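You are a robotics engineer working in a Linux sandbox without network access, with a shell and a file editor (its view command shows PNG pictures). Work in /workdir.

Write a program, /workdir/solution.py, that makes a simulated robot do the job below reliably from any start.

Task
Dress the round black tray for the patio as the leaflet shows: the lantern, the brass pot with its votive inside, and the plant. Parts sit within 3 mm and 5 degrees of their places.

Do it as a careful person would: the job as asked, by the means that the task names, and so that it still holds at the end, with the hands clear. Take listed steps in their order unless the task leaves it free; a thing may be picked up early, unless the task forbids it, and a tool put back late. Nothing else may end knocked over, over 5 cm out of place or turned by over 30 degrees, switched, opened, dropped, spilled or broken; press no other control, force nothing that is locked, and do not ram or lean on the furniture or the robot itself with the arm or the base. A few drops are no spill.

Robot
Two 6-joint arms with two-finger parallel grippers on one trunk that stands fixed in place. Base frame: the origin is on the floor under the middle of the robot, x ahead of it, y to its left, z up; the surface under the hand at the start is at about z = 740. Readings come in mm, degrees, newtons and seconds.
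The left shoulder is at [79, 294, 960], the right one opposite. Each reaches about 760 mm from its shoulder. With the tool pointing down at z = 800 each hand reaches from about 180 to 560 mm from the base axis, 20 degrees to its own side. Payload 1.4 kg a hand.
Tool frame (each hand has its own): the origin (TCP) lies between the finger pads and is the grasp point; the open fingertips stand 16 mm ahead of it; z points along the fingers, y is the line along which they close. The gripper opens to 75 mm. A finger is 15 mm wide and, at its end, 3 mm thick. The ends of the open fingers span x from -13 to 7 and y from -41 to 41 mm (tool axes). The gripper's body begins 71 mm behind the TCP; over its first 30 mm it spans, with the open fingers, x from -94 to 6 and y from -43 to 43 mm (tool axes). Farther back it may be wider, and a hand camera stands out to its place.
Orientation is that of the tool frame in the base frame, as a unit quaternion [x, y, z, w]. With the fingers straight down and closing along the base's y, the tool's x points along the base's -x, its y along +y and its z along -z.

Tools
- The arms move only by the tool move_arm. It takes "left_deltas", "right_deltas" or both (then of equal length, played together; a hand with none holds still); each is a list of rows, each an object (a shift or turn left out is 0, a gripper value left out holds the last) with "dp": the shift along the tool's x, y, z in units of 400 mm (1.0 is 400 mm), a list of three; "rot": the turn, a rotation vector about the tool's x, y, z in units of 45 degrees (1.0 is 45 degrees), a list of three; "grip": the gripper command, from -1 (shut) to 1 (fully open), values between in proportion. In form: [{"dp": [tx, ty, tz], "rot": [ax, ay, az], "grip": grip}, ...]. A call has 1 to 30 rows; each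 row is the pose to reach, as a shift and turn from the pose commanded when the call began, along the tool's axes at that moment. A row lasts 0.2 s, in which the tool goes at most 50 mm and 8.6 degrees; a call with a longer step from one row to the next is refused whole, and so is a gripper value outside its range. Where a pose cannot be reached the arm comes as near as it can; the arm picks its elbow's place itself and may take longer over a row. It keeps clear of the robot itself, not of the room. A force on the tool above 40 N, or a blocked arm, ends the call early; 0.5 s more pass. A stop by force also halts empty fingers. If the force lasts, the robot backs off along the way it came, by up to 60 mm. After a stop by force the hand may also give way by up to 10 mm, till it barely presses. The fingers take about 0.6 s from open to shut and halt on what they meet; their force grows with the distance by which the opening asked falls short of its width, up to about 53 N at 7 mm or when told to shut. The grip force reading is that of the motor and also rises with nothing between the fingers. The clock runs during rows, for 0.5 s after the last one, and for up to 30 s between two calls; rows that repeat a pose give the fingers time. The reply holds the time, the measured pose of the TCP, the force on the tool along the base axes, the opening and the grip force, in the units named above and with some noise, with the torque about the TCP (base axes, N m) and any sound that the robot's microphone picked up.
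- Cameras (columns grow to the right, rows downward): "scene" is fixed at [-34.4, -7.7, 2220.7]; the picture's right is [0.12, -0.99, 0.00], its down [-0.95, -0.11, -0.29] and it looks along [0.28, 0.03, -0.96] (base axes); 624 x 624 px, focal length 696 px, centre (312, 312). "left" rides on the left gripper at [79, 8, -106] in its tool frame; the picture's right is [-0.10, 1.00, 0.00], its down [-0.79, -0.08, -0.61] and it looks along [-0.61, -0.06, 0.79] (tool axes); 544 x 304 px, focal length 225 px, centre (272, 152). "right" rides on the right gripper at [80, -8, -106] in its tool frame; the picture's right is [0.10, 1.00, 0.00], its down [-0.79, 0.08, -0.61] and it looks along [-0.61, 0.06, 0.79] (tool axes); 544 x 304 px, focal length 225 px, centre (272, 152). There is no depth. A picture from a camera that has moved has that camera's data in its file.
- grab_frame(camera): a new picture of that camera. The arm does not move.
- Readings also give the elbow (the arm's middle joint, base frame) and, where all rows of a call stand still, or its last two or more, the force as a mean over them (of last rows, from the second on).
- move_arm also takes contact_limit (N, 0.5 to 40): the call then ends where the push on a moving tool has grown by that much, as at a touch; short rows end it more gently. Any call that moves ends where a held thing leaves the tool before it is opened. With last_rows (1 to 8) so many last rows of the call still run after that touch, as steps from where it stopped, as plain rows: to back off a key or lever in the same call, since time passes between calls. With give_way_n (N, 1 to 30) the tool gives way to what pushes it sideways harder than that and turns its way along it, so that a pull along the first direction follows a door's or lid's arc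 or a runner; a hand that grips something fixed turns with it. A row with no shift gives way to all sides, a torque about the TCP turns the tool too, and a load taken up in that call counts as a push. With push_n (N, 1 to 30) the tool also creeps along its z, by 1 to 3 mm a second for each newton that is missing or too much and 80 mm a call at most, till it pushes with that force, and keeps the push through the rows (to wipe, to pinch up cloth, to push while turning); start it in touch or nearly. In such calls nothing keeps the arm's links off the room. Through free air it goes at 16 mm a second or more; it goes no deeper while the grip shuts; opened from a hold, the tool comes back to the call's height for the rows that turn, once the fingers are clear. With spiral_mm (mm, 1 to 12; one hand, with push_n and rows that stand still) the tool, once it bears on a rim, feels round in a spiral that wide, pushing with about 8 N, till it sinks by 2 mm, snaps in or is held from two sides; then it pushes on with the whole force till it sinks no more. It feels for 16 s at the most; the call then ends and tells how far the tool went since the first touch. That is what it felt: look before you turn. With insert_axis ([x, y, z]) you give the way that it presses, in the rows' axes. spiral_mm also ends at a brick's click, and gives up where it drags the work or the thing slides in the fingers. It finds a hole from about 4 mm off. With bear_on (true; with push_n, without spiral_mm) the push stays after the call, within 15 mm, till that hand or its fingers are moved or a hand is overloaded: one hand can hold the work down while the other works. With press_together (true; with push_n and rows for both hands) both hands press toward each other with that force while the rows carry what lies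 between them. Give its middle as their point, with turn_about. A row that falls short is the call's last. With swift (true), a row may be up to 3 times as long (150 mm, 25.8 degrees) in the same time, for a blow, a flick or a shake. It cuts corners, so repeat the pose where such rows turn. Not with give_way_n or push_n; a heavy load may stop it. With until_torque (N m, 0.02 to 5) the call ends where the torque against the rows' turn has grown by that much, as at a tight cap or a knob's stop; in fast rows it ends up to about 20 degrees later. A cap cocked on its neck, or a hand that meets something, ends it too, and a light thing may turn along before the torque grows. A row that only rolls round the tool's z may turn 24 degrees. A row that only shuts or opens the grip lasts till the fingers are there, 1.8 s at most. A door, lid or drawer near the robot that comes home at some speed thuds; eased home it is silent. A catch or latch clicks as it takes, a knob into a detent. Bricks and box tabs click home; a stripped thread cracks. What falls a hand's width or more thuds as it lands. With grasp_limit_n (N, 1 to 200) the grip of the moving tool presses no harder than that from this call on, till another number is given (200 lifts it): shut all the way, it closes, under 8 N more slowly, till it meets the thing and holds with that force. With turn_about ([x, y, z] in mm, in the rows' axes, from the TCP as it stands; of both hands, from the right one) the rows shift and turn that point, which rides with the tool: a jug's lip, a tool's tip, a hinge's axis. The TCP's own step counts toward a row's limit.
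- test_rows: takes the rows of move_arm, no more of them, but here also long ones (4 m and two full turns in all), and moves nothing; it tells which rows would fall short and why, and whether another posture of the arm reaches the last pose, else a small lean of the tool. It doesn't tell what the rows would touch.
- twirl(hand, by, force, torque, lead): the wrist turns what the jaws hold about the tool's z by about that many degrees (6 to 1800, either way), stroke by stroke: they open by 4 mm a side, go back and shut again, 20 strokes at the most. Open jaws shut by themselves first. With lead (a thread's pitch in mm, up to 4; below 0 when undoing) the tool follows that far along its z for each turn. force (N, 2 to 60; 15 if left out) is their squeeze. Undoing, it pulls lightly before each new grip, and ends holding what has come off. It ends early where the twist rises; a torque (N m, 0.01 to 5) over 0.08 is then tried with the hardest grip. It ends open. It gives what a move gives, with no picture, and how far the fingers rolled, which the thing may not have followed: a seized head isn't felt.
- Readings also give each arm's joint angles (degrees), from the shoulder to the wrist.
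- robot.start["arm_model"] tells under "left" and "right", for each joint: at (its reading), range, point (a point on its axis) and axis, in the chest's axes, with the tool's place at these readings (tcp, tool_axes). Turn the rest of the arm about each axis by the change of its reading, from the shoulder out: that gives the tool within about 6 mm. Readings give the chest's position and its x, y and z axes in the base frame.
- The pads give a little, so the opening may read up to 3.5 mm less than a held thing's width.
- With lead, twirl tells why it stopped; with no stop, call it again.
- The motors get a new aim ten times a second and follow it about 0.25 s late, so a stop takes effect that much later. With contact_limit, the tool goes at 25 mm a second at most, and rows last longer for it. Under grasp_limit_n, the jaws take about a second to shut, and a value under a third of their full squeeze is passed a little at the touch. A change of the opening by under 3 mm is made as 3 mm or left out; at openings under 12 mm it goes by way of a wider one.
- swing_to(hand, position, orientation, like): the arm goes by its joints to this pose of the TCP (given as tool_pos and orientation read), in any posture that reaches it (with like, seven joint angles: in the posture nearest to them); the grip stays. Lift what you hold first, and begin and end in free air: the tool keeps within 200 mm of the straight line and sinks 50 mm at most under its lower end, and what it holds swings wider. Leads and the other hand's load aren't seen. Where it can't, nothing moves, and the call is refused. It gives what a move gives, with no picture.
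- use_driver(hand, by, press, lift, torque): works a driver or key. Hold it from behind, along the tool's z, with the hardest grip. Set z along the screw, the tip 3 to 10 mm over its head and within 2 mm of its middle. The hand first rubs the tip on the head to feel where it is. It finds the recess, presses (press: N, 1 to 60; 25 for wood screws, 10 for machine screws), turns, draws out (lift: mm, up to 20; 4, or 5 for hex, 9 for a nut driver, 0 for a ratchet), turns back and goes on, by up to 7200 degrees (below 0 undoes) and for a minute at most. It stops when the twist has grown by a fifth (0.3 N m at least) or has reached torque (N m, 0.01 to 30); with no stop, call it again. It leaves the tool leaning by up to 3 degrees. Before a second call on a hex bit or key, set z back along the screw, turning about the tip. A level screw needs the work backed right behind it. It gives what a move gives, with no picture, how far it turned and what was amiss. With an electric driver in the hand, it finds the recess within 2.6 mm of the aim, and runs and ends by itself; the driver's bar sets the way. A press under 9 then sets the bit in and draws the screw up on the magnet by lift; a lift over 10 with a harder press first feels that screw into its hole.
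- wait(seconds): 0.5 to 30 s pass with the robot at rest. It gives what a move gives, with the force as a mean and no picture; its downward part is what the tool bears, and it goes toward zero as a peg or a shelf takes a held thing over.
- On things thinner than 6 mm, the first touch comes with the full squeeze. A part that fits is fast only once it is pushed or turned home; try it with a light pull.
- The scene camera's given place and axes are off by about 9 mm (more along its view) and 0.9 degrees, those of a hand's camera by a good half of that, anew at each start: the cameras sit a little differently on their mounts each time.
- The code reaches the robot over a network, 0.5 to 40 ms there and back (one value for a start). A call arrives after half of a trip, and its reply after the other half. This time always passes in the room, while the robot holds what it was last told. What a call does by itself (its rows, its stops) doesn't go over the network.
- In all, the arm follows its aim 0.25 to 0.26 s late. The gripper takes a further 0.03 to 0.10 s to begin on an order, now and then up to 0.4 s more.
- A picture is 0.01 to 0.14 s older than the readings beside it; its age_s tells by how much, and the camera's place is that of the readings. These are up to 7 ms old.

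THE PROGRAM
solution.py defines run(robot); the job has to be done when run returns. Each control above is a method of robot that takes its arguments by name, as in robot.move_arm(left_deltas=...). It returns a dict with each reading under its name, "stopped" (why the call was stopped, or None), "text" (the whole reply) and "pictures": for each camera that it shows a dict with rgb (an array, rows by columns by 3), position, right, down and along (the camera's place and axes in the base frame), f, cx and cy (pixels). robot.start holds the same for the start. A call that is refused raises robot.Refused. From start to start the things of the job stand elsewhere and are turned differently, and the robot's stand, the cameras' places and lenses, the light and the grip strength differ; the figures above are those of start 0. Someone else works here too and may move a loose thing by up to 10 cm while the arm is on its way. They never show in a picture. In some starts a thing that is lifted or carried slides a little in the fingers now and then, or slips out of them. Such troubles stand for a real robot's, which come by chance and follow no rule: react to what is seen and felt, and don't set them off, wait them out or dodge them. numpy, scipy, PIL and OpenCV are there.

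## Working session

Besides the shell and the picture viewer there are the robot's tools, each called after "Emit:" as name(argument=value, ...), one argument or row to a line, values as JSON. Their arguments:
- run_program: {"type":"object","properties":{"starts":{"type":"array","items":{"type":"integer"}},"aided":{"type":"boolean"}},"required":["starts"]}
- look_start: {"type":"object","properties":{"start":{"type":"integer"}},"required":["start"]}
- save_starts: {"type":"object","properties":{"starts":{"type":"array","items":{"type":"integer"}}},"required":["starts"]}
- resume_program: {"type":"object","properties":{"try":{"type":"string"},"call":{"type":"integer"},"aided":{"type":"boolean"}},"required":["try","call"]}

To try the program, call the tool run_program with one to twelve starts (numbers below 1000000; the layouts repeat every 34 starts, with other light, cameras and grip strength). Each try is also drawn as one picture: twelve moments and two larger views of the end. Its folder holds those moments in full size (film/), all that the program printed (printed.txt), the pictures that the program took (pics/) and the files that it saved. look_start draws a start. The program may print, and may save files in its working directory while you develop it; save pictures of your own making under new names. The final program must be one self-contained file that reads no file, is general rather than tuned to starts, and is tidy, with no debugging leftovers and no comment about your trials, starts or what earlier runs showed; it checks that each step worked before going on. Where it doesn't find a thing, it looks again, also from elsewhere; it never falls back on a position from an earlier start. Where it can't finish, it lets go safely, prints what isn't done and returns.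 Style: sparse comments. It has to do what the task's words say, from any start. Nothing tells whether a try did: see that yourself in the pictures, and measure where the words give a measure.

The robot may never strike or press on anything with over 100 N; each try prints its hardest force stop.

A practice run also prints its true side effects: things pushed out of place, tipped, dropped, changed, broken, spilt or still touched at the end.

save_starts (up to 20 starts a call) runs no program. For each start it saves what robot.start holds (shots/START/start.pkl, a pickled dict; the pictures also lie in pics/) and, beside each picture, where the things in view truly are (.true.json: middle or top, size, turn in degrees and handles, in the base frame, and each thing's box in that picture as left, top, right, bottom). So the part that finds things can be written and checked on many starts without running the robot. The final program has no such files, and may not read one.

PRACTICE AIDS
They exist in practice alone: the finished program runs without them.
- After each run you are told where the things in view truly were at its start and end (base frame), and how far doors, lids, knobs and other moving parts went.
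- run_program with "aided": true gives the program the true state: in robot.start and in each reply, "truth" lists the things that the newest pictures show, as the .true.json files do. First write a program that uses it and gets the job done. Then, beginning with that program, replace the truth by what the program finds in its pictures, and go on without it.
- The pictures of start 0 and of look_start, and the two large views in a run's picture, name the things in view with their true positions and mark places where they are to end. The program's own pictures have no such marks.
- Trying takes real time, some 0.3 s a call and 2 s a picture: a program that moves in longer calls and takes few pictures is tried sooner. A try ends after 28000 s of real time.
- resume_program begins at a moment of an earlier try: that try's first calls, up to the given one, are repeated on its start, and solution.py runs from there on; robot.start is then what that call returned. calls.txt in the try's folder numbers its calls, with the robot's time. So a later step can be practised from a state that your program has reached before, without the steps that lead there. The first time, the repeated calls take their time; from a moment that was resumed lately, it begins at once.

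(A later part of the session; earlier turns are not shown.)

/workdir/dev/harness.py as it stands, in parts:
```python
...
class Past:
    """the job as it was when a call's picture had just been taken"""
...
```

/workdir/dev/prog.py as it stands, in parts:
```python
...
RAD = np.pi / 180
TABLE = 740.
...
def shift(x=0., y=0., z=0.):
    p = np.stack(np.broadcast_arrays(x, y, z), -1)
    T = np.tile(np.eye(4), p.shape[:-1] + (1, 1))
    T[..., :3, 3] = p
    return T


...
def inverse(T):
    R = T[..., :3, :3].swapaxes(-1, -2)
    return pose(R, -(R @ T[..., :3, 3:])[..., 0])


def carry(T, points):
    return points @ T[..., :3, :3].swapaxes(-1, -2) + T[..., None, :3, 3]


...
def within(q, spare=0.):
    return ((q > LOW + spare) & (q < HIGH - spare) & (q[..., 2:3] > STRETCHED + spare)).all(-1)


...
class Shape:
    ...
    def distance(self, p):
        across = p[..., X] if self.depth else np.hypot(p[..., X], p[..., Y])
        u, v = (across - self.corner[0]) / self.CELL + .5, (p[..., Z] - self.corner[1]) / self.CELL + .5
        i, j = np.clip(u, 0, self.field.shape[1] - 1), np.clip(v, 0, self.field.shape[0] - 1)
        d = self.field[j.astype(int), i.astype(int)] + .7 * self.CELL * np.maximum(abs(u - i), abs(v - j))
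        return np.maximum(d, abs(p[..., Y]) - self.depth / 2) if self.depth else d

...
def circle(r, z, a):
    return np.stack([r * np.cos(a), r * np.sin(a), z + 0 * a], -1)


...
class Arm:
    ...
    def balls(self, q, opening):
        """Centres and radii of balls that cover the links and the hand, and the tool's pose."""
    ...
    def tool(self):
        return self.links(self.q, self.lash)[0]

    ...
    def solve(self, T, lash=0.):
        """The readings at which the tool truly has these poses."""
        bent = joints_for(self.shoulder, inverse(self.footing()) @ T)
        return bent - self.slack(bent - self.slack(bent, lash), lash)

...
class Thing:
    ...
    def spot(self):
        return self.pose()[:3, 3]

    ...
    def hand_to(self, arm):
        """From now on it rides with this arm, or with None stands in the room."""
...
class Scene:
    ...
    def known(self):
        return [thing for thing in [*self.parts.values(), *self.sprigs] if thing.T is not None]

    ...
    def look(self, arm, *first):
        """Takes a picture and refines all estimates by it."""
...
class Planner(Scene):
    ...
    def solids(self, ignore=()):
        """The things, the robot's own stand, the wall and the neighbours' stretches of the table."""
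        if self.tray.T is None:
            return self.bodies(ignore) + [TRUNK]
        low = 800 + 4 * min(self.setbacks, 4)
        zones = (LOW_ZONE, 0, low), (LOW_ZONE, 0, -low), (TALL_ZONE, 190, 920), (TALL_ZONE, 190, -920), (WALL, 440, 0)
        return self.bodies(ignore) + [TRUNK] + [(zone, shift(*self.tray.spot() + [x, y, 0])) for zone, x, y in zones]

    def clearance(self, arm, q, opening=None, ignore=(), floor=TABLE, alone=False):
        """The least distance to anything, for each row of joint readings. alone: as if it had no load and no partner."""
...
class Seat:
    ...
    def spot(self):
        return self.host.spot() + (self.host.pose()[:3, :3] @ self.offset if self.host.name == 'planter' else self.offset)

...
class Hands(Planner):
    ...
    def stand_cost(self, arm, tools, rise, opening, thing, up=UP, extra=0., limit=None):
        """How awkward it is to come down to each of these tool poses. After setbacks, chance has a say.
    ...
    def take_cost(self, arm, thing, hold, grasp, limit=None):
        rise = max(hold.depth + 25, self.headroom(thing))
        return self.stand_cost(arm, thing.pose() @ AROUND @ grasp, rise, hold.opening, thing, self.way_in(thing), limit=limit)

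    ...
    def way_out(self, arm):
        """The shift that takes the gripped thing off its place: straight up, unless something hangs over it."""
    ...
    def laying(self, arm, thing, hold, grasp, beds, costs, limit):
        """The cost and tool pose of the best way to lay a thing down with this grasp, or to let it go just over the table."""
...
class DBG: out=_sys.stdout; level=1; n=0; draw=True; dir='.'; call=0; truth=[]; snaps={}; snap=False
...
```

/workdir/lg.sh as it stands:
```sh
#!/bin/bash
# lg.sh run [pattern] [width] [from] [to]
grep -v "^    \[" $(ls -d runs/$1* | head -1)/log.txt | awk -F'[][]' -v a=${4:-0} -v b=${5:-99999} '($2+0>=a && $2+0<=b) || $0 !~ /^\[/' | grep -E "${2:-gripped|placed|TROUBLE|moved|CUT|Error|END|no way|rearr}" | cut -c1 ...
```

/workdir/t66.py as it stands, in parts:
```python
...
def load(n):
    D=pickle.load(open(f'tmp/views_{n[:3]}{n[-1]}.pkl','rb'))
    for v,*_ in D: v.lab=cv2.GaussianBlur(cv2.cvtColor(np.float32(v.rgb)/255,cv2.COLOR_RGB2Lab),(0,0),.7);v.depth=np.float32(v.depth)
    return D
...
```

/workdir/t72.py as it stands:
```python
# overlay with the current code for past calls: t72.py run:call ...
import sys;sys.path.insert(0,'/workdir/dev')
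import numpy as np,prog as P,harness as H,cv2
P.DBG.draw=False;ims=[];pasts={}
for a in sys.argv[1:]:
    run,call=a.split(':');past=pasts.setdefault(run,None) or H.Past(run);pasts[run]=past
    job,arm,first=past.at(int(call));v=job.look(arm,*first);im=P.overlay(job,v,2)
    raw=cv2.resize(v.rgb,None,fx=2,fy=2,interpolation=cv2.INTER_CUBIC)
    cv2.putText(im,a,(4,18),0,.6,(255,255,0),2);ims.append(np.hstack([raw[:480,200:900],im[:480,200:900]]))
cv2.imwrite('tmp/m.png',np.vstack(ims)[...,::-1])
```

```bash
cd /workdir && cat > t81.py <<'E'
# when did untouched things move?
import sys,pickle,glob;sys.path.insert(0,'/workdir/dev')
import numpy as np
for d in sorted(sum((glob.glob(f'runs/{a}*') for a in sys.argv[1:]),[])):
    log=pickle.load(open(d+'/log.pkl','rb'));last={}
    for k,(n,kw,r) in enumerate(log):
        for t in r.get('truth') or []:
            nm=t['name']
            if any(w in nm for w in ('block','tray','leaflet','plate','panel','hatch','post')):
                v=np.array([*t['centre'],t['yaw']],float)
                if nm in last and abs(v-last[nm][1]).max()>1.1: print(d[5:],nm,last[nm][0],k,v-last[nm][1])
                last[nm]=k,v
E
python t81.py 025 026
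```

```text
025_start102 sign post 13 13 [60.  0.  0.  0.]
025_start102 sign post 13 14 [-60.   0.   0.   0.]
025_start102 sign post 18 217 [60.  0.  0.  0.]
025_start102 sign post 251 252 [-60.   0.   0.   0.]
025_start102 sign post 255 255 [60.  0.  0.  0.]
025_start102 sign post 255 256 [-60.   0.   0.   0.]
025_start102 sign post 256 256 [60.  0.  0.  0.]
025_start102 sign post 256 257 [-60.   0.   0.   0.]
025_start102 sign post 257 257 [60.  0.  0.  0.]
025_start102 sign post 257 258 [-60.   0.   0.   0.]
025_start102 sign post 258 258 [60.  0.  0.  0.]
025_start102 sign post 258 259 [-60.   0.   0.   0.]
025_start102 sign post 259 259 [60.  0.  0.  0.]
025_start102 sign post 259 260 [-60.   0.   0.   0.]
025_start102 sign post 261 275 [60.  0.  0.  0.]
025_start102 sign post 275 308 [-60.   0.   0.   0.]
025_start104 sign post 162 162 [60.  0.  0.  0.]
025_start104 sign post 162 163 [-60.   0.   0.   0.]
025_start104 sign post 163 163 [60.  0.  0.  0.]
025_start104 sign post 163 164 [-60.   0.   0.   0.]
025_start104 sign post 164 164 [60.  0.  0.  0.]
025_start104 sign post 164 165 [-60.   0.   0.   0.]
025_start104 sign post 165 165 [60.  0.  0.  0.]
025_start104 sign post 165 166 [-60.   0.   0.   0.]
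025_start104 sign post 166 166 [60.  0.  0.  0.]
025_start104 sign post 166 167 [-60.   0.   0.   0.]
025_start104 sign post 167 167 [60.  0.  0.  0.]
025_start104 sign post 167 168 [-60.   0.   0.   0.]
025_start104 sign post 168 168 [60.  0.  0.  0.]
025_start104 sign post 168 169 [-60.   0.   0.   0.]
025_start104 sign post 169 169 [60.  0.  0.  0.]
025_start104 sign post 169 170 [-60.   0.   0.   0.]
025_start104 sign post 170 170 [60.  0.  0.  0.]
025_start104 sign post 170 171 [-60.   0.   0.   0.]
025_start104 sign post 171 171 [60.  0.  0.  0.]
025_start104 sign post 171 172 [-60.   0.   0.   0.]
025_start104 sign post 172 172 [60.  0.  0.  0.]
025_start104 sign post 172 173 [-60.   0.   0.   0.]
025_start104 sign post 173 173 [60.  0.  0.  0.]
025_start104 sign post 173 174 [-60.   0.   0.   0.]
025_start104 sign post 174 174 [60.  0.  0.  0.]
025_start104 sign post 174 248 [-60.   0.   0.   0.]
025_start107 sign post 288 288 [60.  0.  0.  0.]
025_start107 sign post 288 289 [-60.   0.   0.   0.]
025_start107 sign post 289 289 [60.  0.  0.  0.]
025_start107 sign post 289 290 [-60.   0.   0.   0.]
025_start107 sign post 290 290 [60.  0.  0.  0.]
025_start107 sign post 290 291 [-60.   0.   0.   0.]
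025_start107 sign post 291 291 [60.  0.  0.  0.]
025_start107 sign post 291 292 [-60.   0.   0.   0.]
025_start107 sign post 292 292 [60.  0.  0.  0.]
025_start107 sign post 292 293 [-60.   0.   0.   0.]
025_start107 sign post 293 293 [60.  0.  0.  0.]
025_start107 sign post 293 294 [-60.   0.   0.   0.]
025_start107 sign post 294 294 [60.  0.  0.  0.]
025_start107 sign post 294 295 [-60.   0.   0.   0.]
025_start107 sign post 295 295 [60.  0.  0.  0.]
025_start107 sign post 295 296 [-60.   0.   0.   0.]
025_start107 sign post 296 296 [60.  0.  0.  0.]
025_start107 sign post 296 297 [-60.   0.   0.   0.]
025_start107 sign post 297 297 [60.  0.  0.  0.]
025_start107 sign post 297 298 [-60.   0.   0.   0.]
025_start107 sign post 298 298 [60.  0.  0.  0.]
025_start107 sign post 298 299 [-60.   0.   0.   0.]
025_start107 sign post 299 299 [60.  0.  0.  0.]
025_start107 sign post 299 300 [-60.   0.   0.   0.]
025_start107 sign post 300 300 [60.  0.  0.  0.]
025_start107 sign post 370 371 [-60.   0.   0.   0.]
025_start107 sign post 379 380 [60.  0.  0.  0.]
025_start109 sign post 203 254 [-60.   0.   0.   0.]
025_start111 sign post 10 10 [60.  0.  0.  0.]
025_start111 sign post 10 11 [-60.   0.   0.   0.]
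025_start111 sign post 11 11 [60.  0.  0.  0.]
025_start111 sign post 11 12 [-60.   0.   0.   0.]
025_start111 sign post 180 180 [60.  0.  0.  0.]
025_start111 sign post 180 181 [-60.   0.   0.   0.]
025_start111 sign post 181 181 [60.  0.  0.  0.]
025_start111 sign post 181 182 [-60.   0.   0.   0.]
025_start111 sign post 182 182 [60.  0.  0.  0.]
025_start111 sign post 182 183 [-60.   0.   0.   0.]
025_start111 sign post 183 183 [60.  0.  0.  0.]
025_start111 sign post 183 184 [-60.   0.   0.   0.]
025_start111 sign post 186 186 [60.  0.  0.  0.]
025_start111 sign post 186 187 [-60.   0.   0.   0.]
025_start111 sign post 187 187 [60.  0.  0.  0.]
025_start111 sign post 187 188 [-60.   0.   0.   0.]
025_start111 sign post 188 188 [60.  0.  0.  0.]
025_start111 sign post 188 189 [-60.   0.   0.   0.]
025_start111 sign post 189 189 [60.  0.  0.  0.]
025_start111 sign post 189 190 [-60.   0.   0.   0.]
025_start111 sign post 190 190 [60.  0.  0.  0.]
025_start111 sign post 190 191 [-60.   0.   0.   0.]
025_start111 sign post 193 193 [60.  0.  0.  0.]
025_start111 sign post 193 194 [-60.   0.   0.   0.]
025_start111 sign post 194 194 [60.  0.  0.  0.]
025_start111 sign post 194 195 [-60.   0.   0.   0.]
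025_start111 sign post 195 195 [60.  0.  0.  0.]
025_start111 sign post 195 196 [-60.   0.   0.   0.]
025_start111 sign post 196 196 [60.  0.  0.  0.]
025_start111 sign post 196 197 [-60.   0.   0.   0.]
025_start111 sign post 197 197 [60.  0.  0.  0.]
025_start111 sign post 197 198 [-60.   0.   0.   0.]
025_start111 sign post 198 198 [60.  0.  0.  0.]
025_start111 sign post 198 199 [-60.   0.   0.   0.]
025_start111 sign post 199 199 [60.  0.  0.  0.]
025_start111 sign post 199 200 [-60.   0.   0.   0.]
025_start111 sign post 200 200 [60.  0.  0.  0.]
025_start111 sign post 200 201 [-60.   0.   0.   0.]
025_start111 sign post 201 201 [60.  0.  0.  0.]
025_start111 sign post 201 202 [-60.   0.   0.   0.]
025_start111 sign post 210 385 [60.  0.  0.  0.]
025_start111 sign post 385 385 [-60.   0.   0.   0.]
025_start111 sign post 385 386 [60.  0.  0.  0.]
025_start111 sign post 386 386 [-60.   0.   0.   0.]
025_start111 sign post 386 387 [60.  0.  0.  0.]
025_start111 sign post 391 391 [-60.   0.   0.   0.]
025_start111 sign post 391 392 [60.  0.  0.  0.]
025_start111 sign post 392 392 [-60.   0.   0.   0.]
025_start111 sign post 392 393 [60.  0.  0.  0.]
025_start111 sign post 393 393 [-60.   0.   0.   0.]
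025_start111 sign post 393 394 [60.  0.  0.  0.]
025_start111 sign post 394 394 [-60.   0.   0.   0.]
025_start111 sign post 394 395 [60.  0.  0.  0.]
025_start111 sign post 395 395 [-60.   0.   0.   0.]
025_start111 sign post 395 396 [60.  0.  0.  0.]
025_start111 sign post 396 396 [-60.   0.   0.   0.]
025_start111 sign post 396 397 [60.  0.  0.  0.]
025_start111 sign post 397 397 [-60.   0.   0.   0.]
025_start111 sign post 397 633 [60.  0.  0.  0.]
025_start111 sign post 633 633 [-60.   0.   0.   0.]
025_start111 sign post 633 634 [60.  0.  0.  0.]
025_start111 sign post 634 634 [-60.   0.   0.   0.]
025_start111 sign post 634 635 [60.  0.  0.  0.]
025_start111 sign post 635 635 [-60.   0.   0.   0.]
025_start111 sign post 635 636 [60.  0.  0.  0.]
025_start111 sign post 636 636 [-60.   0.   0.   0.]
025_start111 sign post 636 637 [60.  0.  0.  0.]
025_start111 sign post 637 637 [-60.   0.   0.   0.]
025_start111 sign post 637 638 [60.  0.  0.  0.]
025_start111 sign post 638 638 [-60.   0.   0.   0.]
025_start111 sign post 638 726 [60.  0.  0.  0.]
025_start111 sign post 726 726 [-60.   0.   0.   0.]
025_start111 sign post 726 727 [60.  0.  0.  0.]
025_start111 sign post 727 727 [-60.   0.   0.   0.]
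025_start111 sign post 727 728 [60.  0.  0.  0.]
025_start111 sign post 728 728 [-60.   0.   0.   0.]
025_start111 sign post 728 729 [60.  0.  0.  0.]
025_start111 sign post 729 729 [-60.   0.   0.   0.]
025_start111 sign post 729 730 [60.  0.  0.  0.]
025_start111 sign post 730 730 [-60.   0.   0.   0.]
025_start111 sign post 730 731 [60.  0.  0.  0.]
025_start111 sign post 731 731 [-60.   0.   0.   0.]
025_start111 sign post 731 732 [60.  0.  0.  0.]
025_start111 sign post 732 732 [-60.   0.   0.   0.]
025_start111 sign post 732 733 [60.  0.  0.  0.]
025_start111 sign post 733 733 [-60.   0.   0.   0.]
025_start111 sign post 733 734 [60.  0.  0.  0.]
025_start111 sign post 734 734 [-60.   0.   0.   0.]
025_start111 sign post 734 735 [60.  0.  0.  0.]
025_start111 sign post 735 735 [-60.   0.   0.   0.]
025_start111 sign post 735 736 [60.  0.  0.  0.]
025_start111 sign post 736 736 [-60.   0.   0.   0.]
025_start112 sign post 230 230 [60.  0.  0.  0.]
025_start112 sign post 230 231 [-60.   0.   0.   0.]
025_start112 sign post 231 231 [60.  0.  0.  0.]
025_start112 sign post 231 232 [-60.   0.   0.   0.]
025_start112 sign post 232 232 [60.  0.  0.  0.]
025_start112 sign post 232 233 [-60.   0.   0.   0.]
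025_start112 sign post 233 233 [60.  0.  0.  0.]
025_start112 sign post 233 234 [-60.   0.   0.   0.]
025_start112 sign post 234 234 [60.  0.  0.  0.]
025_start112 sign post 234 235 [-60.   0.   0.   0.]
025_start112 sign post 235 235 [60.  0.  0.  0.]
025_start112 sign post 235 236 [-60.   0.   0.   0.]
025_start112 sign post 236 236 [60.  0.  0.  0.]
025_start112 sign post 236 237 [-60.   0.   0.   0.]
025_start112 sign post 237 237 [60.  0.  0.  0.]
025_start112 sign post 237 238 [-60.   0.   0.   0.]
025_start112 sign post 238 238 [60.  0.  0.  0.]
025_start112 sign post 238 239 [-60.   0.   0.   0.]
025_start112 sign post 239 239 [60.  0.  0.  0.]
025_start112 sign post 239 240 [-60.   0.   0.   0.]
025_start112 sign post 240 240 [60.  0.  0.  0.]
025_start112 sign post 240 300 [-60.   0.   0.   0.]
025_start113 sign post 10 10 [60.  0.  0.  0.]
025_start113 sign post 10 11 [-60.   0.   0.   0.]
025_start113 sign post 11 11 [60.  0.  0.  0.]
025_start113 sign post 11 12 [-60.   0.   0.   0.]
025_start113 sign post 24 210 [60.  0.  0.  0.]
025_start113 sign post 210 210 [-60.   0.   0.   0.]
025_start113 sign post 210 211 [60.  0.  0.  0.]
025_start113 sign post 211 211 [-60.   0.   0.   0.]
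025_start113 sign post 211 212 [60.  0.  0.  0.]
025_start113 sign post 212 212 [-60.   0.   0.   0.]
025_start113 sign post 212 213 [60.  0.  0.  0.]
025_start113 sign post 213 213 [-60.   0.   0.   0.]
025_start113 sign post 213 214 [60.  0.  0.  0.]
025_start113 sign post 214 214 [-60.   0.   0.   0.]
025_start113 sign post 214 215 [60.  0.  0.  0.]
025_start113 sign post 215 215 [-60.   0.   0.   0.]
025_start113 sign post 215 216 [60.  0.  0.  0.]
025_start113 sign post 216 216 [-60.   0.   0.   0.]
025_start113 sign post 216 217 [60.  0.  0.  0.]
025_start113 sign post 217 217 [-60.   0.   0.   0.]
025_start113 sign post 217 218 [60.  0.  0.  0.]
025_start113 sign post 218 218 [-60.   0.   0.   0.]
025_start113 sign post 218 219 [60.  0.  0.  0.]
025_start113 sign post 219 219 [-60.   0.   0.   0.]
025_start113 sign post 219 220 [60.  0.  0.  0.]
025_start113 sign post 220 220 [-60.   0.   0.   0.]
025_start113 sign post 220 221 [60.  0.  0.  0.]
025_start113 sign post 221 221 [-60.   0.   0.   0.]
025_start113 sign post 221 222 [60.  0.  0.  0.]
025_start113 sign post 222 222 [-60.   0.   0.   0.]
025_start113 tray leaflet 546 547 [1. 2. 0. 0.]
025_start114 sign post 178 179 [-60.   0.   0.   0.]
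025_start114 sign post 195 198 [60.  0.  0.  0.]
025_start114 sign post 198 198 [-60.   0.   0.   0.]
025_start114 sign post 198 199 [60.  0.  0.  0.]
025_start114 sign post 199 199 [-60.   0.   0.   0.]
025_start114 sign post 199 200 [60.  0.  0.  0.]
025_start114 sign post 200 200 [-60.   0.   0.   0.]
025_start114 sign post 200 201 [60.  0.  0.  0.]
025_start114 sign post 201 201 [-60.   0.   0.   0.]
025_start114 sign post 201 202 [60.  0.  0.  0.]
025_start114 sign post 202 202 [-60.   0.   0.   0.]
025_start114 sign post 202 203 [60.  0.  0.  0.]
025_start114 sign post 203 203 [-60.   0.   0.   0.]
025_start114 sign post 203 204 [60.  0.  0.  0.]
025_start114 sign post 204 204 [-60.   0.   0.   0.]
025_start114 sign post 204 205 [60.  0.  0.  0.]
025_start114 sign post 205 205 [-60.   0.   0.   0.]
025_start114 sign post 205 206 [60.  0.  0.  0.]
025_start114 sign post 206 206 [-60.   0.   0.   0.]
025_start114 sign post 206 207 [60.  0.  0.  0.]
025_start114 sign post 207 207 [-60.   0.   0.   0.]
025_start114 sign post 207 208 [60.  0.  0.  0.]
025_start114 sign post 208 208 [-60.   0.   0.   0.]
025_start114 sign post 208 209 [60.  0.  0.  0.]
025_start114 sign post 209 209 [-60.   0.   0.   0.]
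025_start114 sign post 209 210 [60.  0.  0.  0.]
025_start114 sign post 210 210 [-60.   0.   0.   0.]
025_start114 sign post 331 331 [60.  0.  0.  0.]
025_start114 sign post 331 332 [-60.   0.   0.   0.]
025_start114 sign post 332 332 [60.  0.  0.  0.]
025_start114 sign post 332 333 [-60.   0.   0.   0.]
025_start114 sign post 333 333 [60.  0.  0.  0.]
025_start114 sign post 333 334 [-60.   0.   0.   0.]
025_start114 sign post 334 334 [60.  0.  0.  0.]
025_start114 sign post 334 335 [-60.   0.   0.   0.]
025_start114 sign post 335 335 [60.  0.  0.  0.]
025_start114 sign post 335 336 [-60.   0.   0.   0.]
025_start114 sign post 336 336 [60.  0.  0.  0.]
025_start114 sign post 336 337 [-60.   0.   0.   0.]
025_start114 sign post 339 339 [60.  0.  0.  0.]
025_start114 sign post 339 340 [-60.   0.   0.   0.]
025_start114 sign post 340 340 [60.  0.  0.  0.]
025_start114 sign post 340 341 [-60.   0.   0.   0.]
025_start114 sign post 341 341 [60.  0.  0.  0.]
025_start114 sign post 341 342 [-60.   0.   0.   0.]
025_start114 sign post 342 342 [60.  0.  0.  0.]
025_start114 sign post 342 343 [-60.   0.   0.   0.]
025_start114 sign post 343 343 [60.  0.  0.  0.]
025_start114 sign post 343 344 [-60.   0.   0.   0.]
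025_start114 sign post 344 344 [60.  0.  0.  0.]
025_start114 sign post 344 345 [-60.   0.   0.   0.]
025_start114 sign post 345 345 [60.  0.  0.  0.]
025_start114 sign post 345 346 [-60.   0.   0.   0.]
025_start114 sign post 346 346 [60.  0.  0.  0.]
025_start114 sign post 346 347 [-60.   0.   0.   0.]
025_start114 sign post 347 347 [60.  0.  0.  0.]
025_start114 sign post 347 348 [-60.   0.   0.   0.]
025_start114 sign post 348 348 [60.  0.  0.  0.]
025_start114 sign post 348 349 [-60.   0.   0.   0.]
025_start114 sign post 349 349 [60.  0.  0.  0.]
025_start114 sign post 349 393 [-60.   0.   0.   0.]
025_start114 sign post 394 394 [60.  0.  0.  0.]
025_start114 sign post 394 395 [-60.   0.   0.   0.]
025_start114 sign post 395 395 [60.  0.  0.  0.]
025_start114 sign post 395 396 [-60.   0.   0.   0.]
025_start114 sign post 396 396 [60.  0.  0.  0.]
025_start114 sign post 396 397 [-60.   0.   0.   0.]
025_start114 sign post 397 397 [60.  0.  0.  0.]
025_start114 sign post 397 398 [-60.   0.   0.   0.]
025_start114 sign post 398 398 [60.  0.  0.  0.]
025_start114 sign post 398 399 [-60.   0.   0.   0.]
025_start114 sign post 399 399 [60.  0.  0.  0.]
025_start114 sign post 399 413 [-60.   0.   0.   0.]
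025_start114 sign post 416 416 [60.  0.  0.  0.]
025_start114 sign post 416 417 [-60.   0.   0.   0.]
025_start114 sign post 417 417 [60.  0.  0.  0.]
025_start114 sign post 417 418 [-60.   0.   0.   0.]
025_start114 sign post 418 418 [60.  0.  0.  0.]
025_start114 sign post 418 419 [-60.   0.   0.   0.]
025_start114 sign post 419 419 [60.  0.  0.  0.]
< truncated lines 296-895 >
...n post 355 355 [-60.   0.   0.   0.]
026_start127 sign post 355 356 [60.  0.  0.  0.]
026_start127 sign post 356 356 [-60.   0.   0.   0.]
026_start127 sign post 356 357 [60.  0.  0.  0.]
026_start127 sign post 357 357 [-60.   0.   0.   0.]
026_start127 sign post 358 358 [60.  0.  0.  0.]
026_start127 sign post 358 359 [-60.   0.   0.   0.]
026_start127 sign post 359 359 [60.  0.  0.  0.]
026_start127 sign post 359 360 [-60.   0.   0.   0.]
026_start127 sign post 360 360 [60.  0.  0.  0.]
026_start127 sign post 360 361 [-60.   0.   0.   0.]
026_start127 sign post 361 361 [60.  0.  0.  0.]
026_start127 sign post 361 362 [-60.   0.   0.   0.]
026_start127 sign post 362 362 [60.  0.  0.  0.]
026_start127 sign post 362 363 [-60.   0.   0.   0.]
026_start127 sign post 363 363 [60.  0.  0.  0.]
026_start127 sign post 363 364 [-60.   0.   0.   0.]
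026_start127 sign post 364 364 [60.  0.  0.  0.]
026_start127 sign post 364 365 [-60.   0.   0.   0.]
026_start127 sign post 365 365 [60.  0.  0.  0.]
026_start127 sign post 365 366 [-60.   0.   0.   0.]
026_start127 sign post 366 366 [60.  0.  0.  0.]
026_start127 sign post 366 367 [-60.   0.   0.   0.]
026_start127 sign post 367 367 [60.  0.  0.  0.]
026_start127 sign post 367 368 [-60.   0.   0.   0.]
026_start127 sign post 368 368 [60.  0.  0.  0.]
026_start127 sign post 368 369 [-60.   0.   0.   0.]
026_start127 sign post 369 369 [60.  0.  0.  0.]
026_start127 sign post 369 370 [-60.   0.   0.   0.]
026_start127 sign post 370 370 [60.  0.  0.  0.]
026_start127 sign post 370 371 [-60.   0.   0.   0.]
026_start127 sign post 371 371 [60.  0.  0.  0.]
026_start127 sign post 371 372 [-60.   0.   0.   0.]
026_start127 sign post 372 372 [60.  0.  0.  0.]
026_start127 sign post 372 373 [-60.   0.   0.   0.]
026_start127 sign post 373 373 [60.  0.  0.  0.]
026_start127 sign post 373 374 [-60.   0.   0.   0.]
026_start127 sign post 374 374 [60.  0.  0.  0.]
026_start127 sign post 374 375 [-60.   0.   0.   0.]
026_start127 sign post 375 375 [60.  0.  0.  0.]
026_start127 sign post 375 376 [-60.   0.   0.   0.]
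026_start127 sign post 376 376 [60.  0.  0.  0.]
026_start127 sign post 376 377 [-60.   0.   0.   0.]
026_start127 sign post 377 377 [60.  0.  0.  0.]
026_start127 sign post 377 378 [-60.   0.   0.   0.]
026_start127 sign post 378 378 [60.  0.  0.  0.]
026_start127 sign post 378 379 [-60.   0.   0.   0.]
026_start127 sign post 379 379 [60.  0.  0.  0.]
026_start127 sign post 379 380 [-60.   0.   0.   0.]
026_start127 sign post 380 380 [60.  0.  0.  0.]
026_start127 sign post 380 381 [-60.   0.   0.   0.]
026_start127 sign post 381 381 [60.  0.  0.  0.]
026_start127 sign post 381 382 [-60.   0.   0.   0.]
026_start127 sign post 382 382 [60.  0.  0.  0.]
026_start127 sign post 382 383 [-60.   0.   0.   0.]
026_start127 sign post 383 383 [60.  0.  0.  0.]
026_start127 sign post 383 384 [-60.   0.   0.   0.]
026_start127 sign post 384 384 [60.  0.  0.  0.]
026_start127 sign post 384 385 [-60.   0.   0.   0.]
026_start127 sign post 385 385 [60.  0.  0.  0.]
026_start127 sign post 385 386 [-60.   0.   0.   0.]
026_start127 sign post 386 386 [60.  0.  0.  0.]
026_start127 sign post 386 387 [-60.   0.   0.   0.]
026_start127 sign post 387 387 [60.  0.  0.  0.]
026_start127 sign post 387 388 [-60.   0.   0.   0.]
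026_start127 sign post 388 388 [60.  0.  0.  0.]
026_start127 sign post 388 389 [-60.   0.   0.   0.]
026_start127 sign post 389 389 [60.  0.  0.  0.]
026_start127 sign post 389 390 [-60.   0.   0.   0.]
026_start127 sign post 390 390 [60.  0.  0.  0.]
026_start127 sign post 390 391 [-60.   0.   0.   0.]
026_start127 sign post 391 391 [60.  0.  0.  0.]
026_start127 sign post 391 392 [-60.   0.   0.   0.]
026_start127 sign post 392 392 [60.  0.  0.  0.]
026_start127 sign post 392 393 [-60.   0.   0.   0.]
026_start127 sign post 393 393 [60.  0.  0.  0.]
026_start127 sign post 393 394 [-60.   0.   0.   0.]
026_start127 sign post 394 394 [60.  0.  0.  0.]
026_start127 sign post 394 395 [-60.   0.   0.   0.]
026_start127 sign post 395 395 [60.  0.  0.  0.]
026_start127 sign post 395 396 [-60.   0.   0.   0.]
026_start127 sign post 396 396 [60.  0.  0.  0.]
026_start127 sign post 396 397 [-60.   0.   0.   0.]
026_start127 sign post 397 397 [60.  0.  0.  0.]
026_start127 sign post 397 398 [-60.   0.   0.   0.]
026_start127 sign post 398 398 [60.  0.  0.  0.]
026_start127 sign post 398 399 [-60.   0.   0.   0.]
026_start127 sign post 399 399 [60.  0.  0.  0.]
026_start127 sign post 399 400 [-60.   0.   0.   0.]
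026_start127 sign post 400 400 [60.  0.  0.  0.]
026_start127 sign post 400 401 [-60.   0.   0.   0.]
026_start127 sign post 401 401 [60.  0.  0.  0.]
026_start127 sign post 401 402 [-60.   0.   0.   0.]
026_start127 sign post 402 402 [60.  0.  0.  0.]
026_start127 sign post 402 403 [-60.   0.   0.   0.]
026_start127 sign post 403 403 [60.  0.  0.  0.]
026_start127 sign post 403 404 [-60.   0.   0.   0.]
026_start127 sign post 404 404 [60.  0.  0.  0.]
026_start127 sign post 404 405 [-60.   0.   0.   0.]
026_start127 sign post 405 405 [60.  0.  0.  0.]
026_start127 sign post 405 406 [-60.   0.   0.   0.]
026_start127 sign post 406 406 [60.  0.  0.  0.]
026_start127 sign post 406 407 [-60.   0.   0.   0.]
026_start127 sign post 407 407 [60.  0.  0.  0.]
026_start127 sign post 407 408 [-60.   0.   0.   0.]
026_start127 sign post 408 408 [60.  0.  0.  0.]
026_start127 sign post 408 409 [-60.   0.   0.   0.]
026_start127 sign post 409 409 [60.  0.  0.  0.]
026_start127 sign post 409 410 [-60.   0.   0.   0.]
026_start127 sign post 410 410 [60.  0.  0.  0.]
026_start127 sign post 410 411 [-60.   0.   0.   0.]
026_start127 sign post 411 411 [60.  0.  0.  0.]
026_start127 sign post 411 412 [-60.   0.   0.   0.]
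026_start127 sign post 412 412 [60.  0.  0.  0.]
026_start127 sign post 412 413 [-60.   0.   0.   0.]
026_start127 sign post 413 413 [60.  0.  0.  0.]
026_start127 sign post 413 414 [-60.   0.   0.   0.]
026_start127 sign post 414 414 [60.  0.  0.  0.]
026_start127 sign post 414 415 [-60.   0.   0.   0.]
026_start127 sign post 415 415 [60.  0.  0.  0.]
026_start127 sign post 415 416 [-60.   0.   0.   0.]
026_start127 sign post 416 416 [60.  0.  0.  0.]
026_start127 sign post 416 417 [-60.   0.   0.   0.]
026_start127 sign post 417 417 [60.  0.  0.  0.]
026_start127 sign post 417 418 [-60.   0.   0.   0.]
026_start127 sign post 418 418 [60.  0.  0.  0.]
026_start127 sign post 418 419 [-60.   0.   0.   0.]
026_start127 sign post 419 419 [60.  0.  0.  0.]
026_start127 sign post 419 420 [-60.   0.   0.   0.]
026_start127 sign post 420 420 [60.  0.  0.  0.]
026_start127 sign post 420 421 [-60.   0.   0.   0.]
026_start127 sign post 421 421 [60.  0.  0.  0.]
026_start127 sign post 421 422 [-60.   0.   0.   0.]
026_start127 sign post 422 422 [60.  0.  0.  0.]
026_start127 sign post 422 423 [-60.   0.   0.   0.]
026_start127 sign post 423 423 [60.  0.  0.  0.]
026_start127 sign post 423 424 [-60.   0.   0.   0.]
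026_start127 sign post 424 424 [60.  0.  0.  0.]
026_start127 sign post 424 425 [-60.   0.   0.   0.]
026_start127 sign post 425 425 [60.  0.  0.  0.]
026_start127 sign post 425 426 [-60.   0.   0.   0.]
026_start127 sign post 426 426 [60.  0.  0.  0.]
026_start127 sign post 426 427 [-60.   0.   0.   0.]
026_start127 sign post 427 427 [60.  0.  0.  0.]
026_start127 sign post 427 428 [-60.   0.   0.   0.]
026_start127 sign post 428 428 [60.  0.  0.  0.]
026_start127 sign post 428 429 [-60.   0.   0.   0.]
026_start127 sign post 429 429 [60.  0.  0.  0.]
026_start127 sign post 429 430 [-60.   0.   0.   0.]
026_start127 sign post 430 430 [60.  0.  0.  0.]
026_start127 sign post 430 431 [-60.   0.   0.   0.]
026_start127 sign post 431 431 [60.  0.  0.  0.]
026_start127 sign post 431 432 [-60.   0.   0.   0.]
026_start127 sign post 432 432 [60.  0.  0.  0.]
026_start127 sign post 432 433 [-60.   0.   0.   0.]
026_start127 sign post 433 433 [60.  0.  0.  0.]
026_start127 sign post 433 434 [-60.   0.   0.   0.]
026_start127 sign post 434 434 [60.  0.  0.  0.]
026_start127 sign post 434 435 [-60.   0.   0.   0.]
026_start127 sign post 435 435 [60.  0.  0.  0.]
026_start127 sign post 435 436 [-60.   0.   0.   0.]
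026_start127 sign post 436 436 [60.  0.  0.  0.]
026_start127 sign post 437 437 [-60.   0.   0.   0.]
026_start127 sign post 437 438 [60.  0.  0.  0.]
026_start127 sign post 438 438 [-60.   0.   0.   0.]
026_start127 sign post 438 439 [60.  0.  0.  0.]
026_start127 sign post 439 439 [-60.   0.   0.   0.]
026_start127 sign post 439 440 [60.  0.  0.  0.]
026_start127 sign post 440 440 [-60.   0.   0.   0.]
026_start127 sign post 440 441 [60.  0.  0.  0.]
026_start127 sign post 441 441 [-60.   0.   0.   0.]
026_start127 sign post 441 442 [60.  0.  0.  0.]
026_start127 sign post 442 442 [-60.   0.   0.   0.]
026_start127 sign post 443 443 [60.  0.  0.  0.]
026_start127 sign post 443 444 [-60.   0.   0.   0.]
026_start127 sign post 444 444 [60.  0.  0.  0.]
026_start127 sign post 444 445 [-60.   0.   0.   0.]
026_start127 sign post 445 445 [60.  0.  0.  0.]
026_start127 sign post 445 446 [-60.   0.   0.   0.]
026_start127 sign post 446 446 [60.  0.  0.  0.]
026_start127 sign post 446 447 [-60.   0.   0.   0.]
026_start127 sign post 447 447 [60.  0.  0.  0.]
026_start127 sign post 447 448 [-60.   0.   0.   0.]
026_start127 sign post 448 448 [60.  0.  0.  0.]
026_start127 sign post 448 449 [-60.   0.   0.   0.]
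026_start127 sign post 449 449 [60.  0.  0.  0.]
026_start127 sign post 449 450 [-60.   0.   0.   0.]
026_start127 sign post 450 450 [60.  0.  0.  0.]
026_start127 sign post 450 451 [-60.   0.   0.   0.]
026_start127 sign post 451 451 [60.  0.  0.  0.]
026_start127 sign post 451 452 [-60.   0.   0.   0.]
026_start127 sign post 452 452 [60.  0.  0.  0.]
026_start127 sign post 452 453 [-60.   0.   0.   0.]
026_start127 sign post 453 453 [60.  0.  0.  0.]
026_start127 sign post 453 454 [-60.   0.   0.   0.]
026_start127 sign post 454 454 [60.  0.  0.  0.]
026_start127 sign post 454 455 [-60.   0.   0.   0.]
026_start127 sign post 455 455 [60.  0.  0.  0.]
026_start127 sign post 455 456 [-60.   0.   0.   0.]
026_start127 sign post 456 456 [60.  0.  0.  0.]
026_start127 sign post 456 457 [-60.   0.   0.   0.]
026_start127 sign post 457 457 [60.  0.  0.  0.]
026_start127 sign post 457 458 [-60.   0.   0.   0.]
026_start127 sign post 458 458 [60.  0.  0.  0.]
026_start127 sign post 458 459 [-60.   0.   0.   0.]
026_start127 sign post 459 459 [60.  0.  0.  0.]
026_start127 sign post 459 460 [-60.   0.   0.   0.]
026_start127 sign post 460 460 [60.  0.  0.  0.]
026_start127 sign post 460 461 [-60.   0.   0.   0.]
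026_start127 sign post 461 461 [60.  0.  0.  0.]
026_start127 sign post 461 462 [-60.   0.   0.   0.]
026_start127 sign post 462 462 [60.  0.  0.  0.]
026_start127 sign post 462 463 [-60.   0.   0.   0.]
026_start127 sign post 463 463 [60.  0.  0.  0.]
026_start127 sign post 463 464 [-60.   0.   0.   0.]
026_start127 sign post 466 466 [60.  0.  0.  0.]
026_start127 sign post 466 467 [-60.   0.   0.   0.]
026_start127 sign post 467 467 [60.  0.  0.  0.]
026_start127 sign post 467 468 [-60.   0.   0.   0.]
026_start127 sign post 468 468 [60.  0.  0.  0.]
026_start127 sign post 468 469 [-60.   0.   0.   0.]
026_start127 sign post 469 469 [60.  0.  0.  0.]
026_start127 sign post 469 470 [-60.   0.   0.   0.]
026_start127 sign post 470 470 [60.  0.  0.  0.]
026_start127 sign post 470 471 [-60.   0.   0.   0.]
026_start127 sign post 471 471 [60.  0.  0.  0.]
026_start127 sign post 471 472 [-60.   0.   0.   0.]
026_start127 sign post 472 472 [60.  0.  0.  0.]
026_start127 sign post 472 473 [-60.   0.   0.   0.]
026_start127 sign post 473 473 [60.  0.  0.  0.]
026_start127 sign post 473 474 [-60.   0.   0.   0.]
026_start127 sign post 474 474 [60.  0.  0.  0.]
026_start127 sign post 474 475 [-60.   0.   0.   0.]
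026_start127 sign post 475 475 [60.  0.  0.  0.]
026_start127 sign post 475 476 [-60.   0.   0.   0.]
026_start127 sign post 476 476 [60.  0.  0.  0.]
026_start127 sign post 476 477 [-60.   0.   0.   0.]
026_start127 sign post 477 477 [60.  0.  0.  0.]
026_start127 sign post 477 478 [-60.   0.   0.   0.]
026_start127 sign post 478 478 [60.  0.  0.  0.]
026_start127 sign post 478 479 [-60.   0.   0.   0.]
026_start127 sign post 479 479 [60.  0.  0.  0.]
026_start127 sign post 479 480 [-60.   0.   0.   0.]
026_start127 sign post 480 480 [60.  0.  0.  0.]
026_start127 sign post 480 481 [-60.   0.   0.   0.]
026_start127 sign post 481 481 [60.  0.  0.  0.]
026_start127 sign post 481 482 [-60.   0.   0.   0.]
026_start127 sign post 482 482 [60.  0.  0.  0.]
026_start127 sign post 482 483 [-60.   0.   0.   0.]
026_start127 sign post 483 483 [60.  0.  0.  0.]
026_start127 sign post 483 484 [-60.   0.   0.   0.]
026_start127 sign post 484 484 [60.  0.  0.  0.]
026_start127 sign post 484 485 [-60.   0.   0.   0.]
026_start127 sign post 485 485 [60.  0.  0.  0.]
026_start127 sign post 485 486 [-60.   0.   0.   0.]
026_start127 sign post 486 486 [60.  0.  0.  0.]
026_start127 sign post 486 487 [-60.   0.   0.   0.]
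026_start127 sign post 487 487 [60.  0.  0.  0.]
026_start127 sign post 487 488 [-60.   0.   0.   0.]
026_start127 sign post 488 488 [60.  0.  0.  0.]
026_start127 sign post 488 489 [-60.   0.   0.   0.]
026_start127 sign post 489 489 [60.  0.  0.  0.]
026_start127 sign post 489 490 [-60.   0.   0.   0.]
026_start127 sign post 490 490 [60.  0.  0.  0.]
026_start127 sign post 490 491 [-60.   0.   0.   0.]
026_start127 sign post 491 491 [60.  0.  0.  0.]
026_start127 sign post 491 492 [-60.   0.   0.   0.]
026_start127 sign post 492 492 [60.  0.  0.  0.]
026_start127 sign post 492 493 [-60.   0.   0.   0.]
026_start127 sign post 493 493 [60.  0.  0.  0.]
026_start127 sign post 493 494 [-60.   0.   0.   0.]
026_start127 sign post 494 494 [60.  0.  0.  0.]
026_start127 sign post 494 495 [-60.   0.   0.   0.]
026_start127 sign post 495 495 [60.  0.  0.  0.]
026_start127 sign post 495 496 [-60.   0.   0.   0.]
026_start127 sign post 496 496 [60.  0.  0.  0.]
026_start127 sign post 496 497 [-60.   0.   0.   0.]
026_start127 sign post 497 497 [60.  0.  0.  0.]
026_start127 sign post 512 512 [-60.   0.   0.   0.]
026_start127 sign post 512 513 [60.  0.  0.  0.]
026_start127 sign post 513 513 [-60.   0.   0.   0.]
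026_start127 sign post 513 514 [60.  0.  0.  0.]
026_start127 sign post 518 518 [-60.   0.   0.   0.]
026_start127 sign post 518 519 [60.  0.  0.  0.]
026_start127 sign post 519 519 [-60.   0.   0.   0.]
026_start127 sign post 519 520 [60.  0.  0.  0.]
026_start127 sign post 520 520 [-60.   0.   0.   0.]
026_start127 sign post 520 521 [60.  0.  0.  0.]
026_start127 sign post 521 521 [-60.   0.   0.   0.]
026_start127 sign post 521 522 [60.  0.  0.  0.]
026_start127 sign post 522 522 [-60.   0.   0.   0.]
026_start127 sign post 522 523 [60.  0.  0.  0.]
026_start127 sign post 524 545 [-60.   0.   0.   0.]
026_start127 sprig block 881 882 [-1.  6.  0. -5.]
```

```bash
cd /workdir && cat > t82.py <<'E'
import sys,pickle;sys.path.insert(0,'/workdir/dev')
import numpy as np,prog as P,harness as H
np.set_printoptions(precision=2,suppress=True,linewidth=170)
job,arm,first=H.Past('026_start127').at(int(sys.argv[1]));P.DBG.snap=False;P.DBG.draw=False
job.look(arm,*first);th=job.parts['votive'];print(th.T,job.setbacks);job.setbacks=0
hold=P.TURNING['votive'][0]
for arm in job.arms[:1]:
    upright = P.shift(*job.tray.spot() + [-20, 300 * arm.side, 0]) @ P.AROUND
    beds,costs=job.beds(arm,th);print(costs[[0,5,20,60]],len(costs));print([(b[:2,3].round(),round(np.arctan2(b[1,2],b[0,2])/P.RAD)) for b in beds[:6]])
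    for g,d in hold.grasps:
        t=job.take_cost(arm,th,hold,g)
        u=job.stand_cost(arm,upright@g,40,hold.opening,th)
        print(round(np.arccos(-g[2,2])/P.RAD),t.min().round(2),u.min().round(2),round(job.laying(arm,th,hold,g,beds[:60],costs[:60],np.inf)[0],2))
for t in job.known(): print(t.name,t.spot().round())
E
python t82.py 287
```

```text
[0] look 1 left vote:54/83 land:58/98
[[  0.08  -0.87  -0.49 458.18]
 [ -0.01  -0.49   0.87 344.46]
 [ -1.    -0.07  -0.05 762.87]
 [  0.     0.     0.     1.  ]] 1
[ 1.82  1.98  5.19 10.  ] 380
[(array([370., 300.]), 100), (array([463., 347.]), 140), (array([417., 343.]), 120), (array([243., 140.]), 80), (array([457., 343.]), 120), (array([450., 300.]), 100)]
42 inf 3.44 5.84
42 inf inf 2.22
48 2.76 inf 2.11
48 inf inf 2.12
54 1.37 inf 2.12
54 inf inf 2.09
62 1.04 inf 2.26
62 0.45 inf 2.06
75 0.54 inf 2.4
75 0.35 inf 2.03
90 0.69 inf 2.77
90 0.37 inf 3.41
110 5.41 inf 3.43
110 inf inf 8.11
126 inf inf 6.78
126 inf inf 7.43
135 inf inf 10.06
135 inf inf 12.49
tray [326. -48. 739.]
lantern base [396.  -0. 744.]
candle [502. 271. 740.]
sleeve [388. 221. 739.]
lantern lid [242. 358. 740.]
pot [250. -13. 745.]
votive [458. 344. 763.]
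pot lid [ 243. -526.  740.]
planter [ 335. -133.  745.]
block [ 409. -463.  739.]
leaflet [519. -28. 741.]
sprig [ 561. -340.  761.]
sprig [ 439. -543.  762.]
sprig [ 339. -512.  763.]
sprig [ 663. -398.  762.]
```

```bash
cd /workdir && cat > t83.py <<'E'
import sys,glob,re,numpy as np
np.set_printoptions(precision=2,suppress=True,linewidth=170)
res={}
for d in sorted(sum((glob.glob(f'runs/{a}*') for a in ('023','025','026')),[])):
    seq=[];name=None
    for l in open(d+'/log.txt'):
        m=re.match(r'\[(\d+)\] over (.*) \[(.*)\] (\S+)',l)
        if m: seq.append((m[2],np.array(m[3].split(),float)))
        elif ' lifted ' in l or ' placed ' in l or 'TROUBLE' in l:
            if seq: res.setdefault(seq[0][0],[]).append((d[5:],np.array([s[1] for s in seq]),'placed' in l or 'not in its place' in l))
            seq=[]
for name in ('planter','pot','lantern base'):
    A=[];R=[];F=[];HL=[]
    for d,s,rel in res[name]:
        body=s[:-1] if rel else s
        land=body[body[:,2]<2.6]
        if rel: R.append(s[-1,:2]-body[-1,:2])
        if len(land): F.append(land[0,:2])
        A+=[np.r_[a[:2],b[:2]] for a,b in zip(land,land[1:])]
        HL+=[np.r_[a[:2],b[:2]] for a,b in zip(body,body[1:]) if 2.6<a[2]<9 and b[2]<2.6]
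    A,R,F,HL=map(np.array,(A,R,F,HL))
    print(name,len(res[name]),'first landing mean',F.mean(0),'sd',F.std(0),'| release mean',R.mean(0),'sd',R.std(0))
    print('  pairs',len(A),'slope next~prev',(A[:,:2]*A[:,2:]).sum(0)/(A[:,:2]**2).sum(0),'| land~hover slope',(HL[:,:2]*HL[:,2:]).sum(0)/(HL[:,:2]**2).sum(0),len(HL),HL.mean(0),HL.std(0))
E
python t83.py
```

```text
planter 34 first landing mean [-0.27 -0.18] sd [1.11 0.83] | release mean [-0.31 -0.07] sd [0.35 0.29]
  pairs 43 slope next~prev [0.59 0.45] | land~hover slope [0.64 0.46] 72 [-0.17 -0.17 -0.29 -0.25] [1.2  0.98 1.29 0.93]
pot 38 first landing mean [-0.2  -0.16] sd [0.84 0.91] | release mean [-0.3   0.06] sd [0.28 0.46]
  pairs 36 slope next~prev [0.56 0.38] | land~hover slope [0.44 0.29] 74 [-0.22 -0.25 -0.43 -0.25] [0.88 0.99 0.88 1.02]
lantern base 32 first landing mean [-0.67  0.28] sd [1.03 0.71] | release mean [-0.01  0.03] sd [0.41 0.43]
  pairs 22 slope next~prev [0.37 0.34] | land~hover slope [0.45 0.58] 53 [-0.47  0.29 -0.7   0.32] [1.14 0.58 0.89 0.61]
```

```bash
cd /workdir && ./lg.sh 026_start127 "rearr|TROUBLE|gripped|lifted|placed|sprig true|find|moved|at grasp" 150 868 892; python t72.py 026_start127:878 026_start127:881 026_start127:882 026_start127:799 2>&1 | tail -2
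```

```text
[868] placed sprig
[870]      | sprig true [ 389 -559  762] t90 y44 err [-2.3 -3.1  1. ] t88.7
[872]      | sprig true [ 389 -559  762] t90 y44 err [-2.3 -3.1  1. ] t88.7
[872] rearrange 3.79 7 False
[874]      | sprig true [ 389 -559  762] t90 y44 err [-2.5 -2.9  1.3] t88.6
[876]      | sprig true [ 389 -559  762] t90 y44 err [-2.5 -2.9  0.8] t89.1
[878]      | sprig true [ 389 -559  762] t90 y44 err [-2.5 -3.   0.6] t89.3
[878] at grasp [-0.98  1.18 -1.15 -0.05  0.05 -0.07]
[880] gripped sprig 5.4
[881]      | sprig true [ 388 -559  762] t90 y44 err [-1.5 -3.   0.5] t89.4
[883]      | sprig true [ 332 -514  771] t89 y43 err [-2.1 -4.   0.1] t88.1
[883] lifted sprig 5.4 [-1.11  0.22  0.14  0.02 -0.46  0.07]
[886]      | sprig true [ 252 -385  786] t91 y-8 err [ 0.1 -0.2  0.1] t90.3
[890]      | sprig true [ 248 -383  762] t90 y-11 err [ 1.1 -0.9  1.1] t90.5
[892]      | sprig true [ 248 -383  762] t90 y-11 err [ 0.3 -0.8  0.1] t91.3
                               ~~~~~~~^^^^^^
KeyError: 882
```

```bash
cd /workdir && cat > t84.py <<'E'
import sys,pickle;sys.path.insert(0,'/workdir/dev')
import numpy as np,prog as P,harness as H
from prog import *
np.set_printoptions(precision=1,suppress=True,linewidth=170)
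p=H.Past('026_start127');job,arm,first=p.at(881);P.DBG.snap=False;P.DBG.draw=False
job.look(arm,*first);th=first[0];th.hand_to(arm)
print(arm.tool(),job.parts['block'].T,job.parts['block'].shape.radius)
ways = np.vstack([[0, 0, 30], circle(75, 8, np.arange(0, 360, 20) * RAD)])
q = np.nan_to_num([arm.solve(shift(*share * ways.T) @ arm.tool()) for share in (0,.3, .6, 1)])
print(np.where(within(q).all(0), job.clearance(arm, q, floor=TABLE - 30), -99));print(job.way_out(arm))
c,r,T=arm.balls(q[3,0],arm.width);sk=carry(T@th.T,th.shape.skin)
for s,T in job.solids([th]): print(round((s.distance(carry(inverse(T),c))-r).min()),round(s.distance(carry(inverse(T),sk)).min()),T[:3,3])
print([t for t in p.log[881][2]['truth'] if 'block' in t['name']])
E
python t84.py; python t72.py 026_start127:878 026_start127:883 026_start127:797 026_start127:799 2>&1 | tail -2
```

```text
[0] look 1 right sprg:15/27 blok:131/92
[[  -0.5    0.6    0.7  361.1]
 [   0.8    0.5    0.2 -541.9]
 [  -0.2    0.6   -0.7  766.9]
 [   0.     0.     0.     1. ]] [[   1.     0.    -0.   408.8]
 [  -0.     1.     0.  -463.3]
 [   0.    -0.     1.   739. ]
 [   0.     0.     0.     1. ]] 55.0
[[-16.5 -16.5 -16.5 -16.5 -16.5 -16.5 -16.5 -16.5 -16.5 -16.5 -16.5 -16.5 -16.5 -16.5 -16.5 -16.5 -16.5 -16.5 -16.5]
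 [-12.5 -18.5 -11.1  -7.1 -12.1  -9.1  -9.   -6.1  -5.8 -11.1 -18.5 -19.  -19.  -19.  -19.  -19.  -19.  -19.  -19. ]
 [ -8.2 -17.  -16.  -16.  -19.5 -19.  -14.5  -4.4   5.7  -4.9 -17.  -17.  -17.  -17.  -17.  -17.  -17.  -17.  -17. ]
 [ -2.  -13.  -13.  -19.5 -19.5 -19.5 -19.5 -15.5  -3.   -6.  -13.5 -18.  -19.  -19.  -19.  -19.  -19.  -19.  -14. ]]
[-57.5  48.2   8. ]
188 234 [326.2 -48.5 739.4]
274 340 [396.3  -0.2 744.6]
298 355 [396.6  -0.3 751.2]
267 334 [395.4  -0.3 751.9]
292 354 [395.5   0.1 894.6]
212 330 [249.3 -13.4 745. ]
237 352 [250.3 -13.4 750.9]
239 333 [249.  -13.3 801.3]
167 239 [ 335.  -133.   744.9]
13 10 [ 408.8 -463.3  739. ]
273 266 [518.4 -28.3 742.1]
199 263 [ 359.5 -157.5  789. ]
224 297 [ 359.5 -108.6  788.9]
202 298 [ 310.5 -108.6  789. ]
303 351 [518.4 -28.3 742.1]
49 157 [  0.   0. 829.]
187 371 [  0.   0. 890.]
829 1012 [326.2 751.5 739.4]
32 -2 [ 326.2 -848.5  739.4]
949 1132 [516.2 871.5 739.4]
136 100 [ 516.2 -968.5  739.4]
295 258 [766.2 -48.5 739.4]
[{'name': 'sprig block', 'centre': [410.0, -460.0, 760.0], 'size': [110.0, 110.0, 40.0], 'yaw': -90.0, 'tilt': 0, 'foot_top_z': [740.0, 780.0]}]
[0] moved sprig 0.09 0.97 [-8.25 12.36 10.46 -0.13  0.01 -0.06]
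[0] look 4 right sprg:32/97 leat:33/48
```

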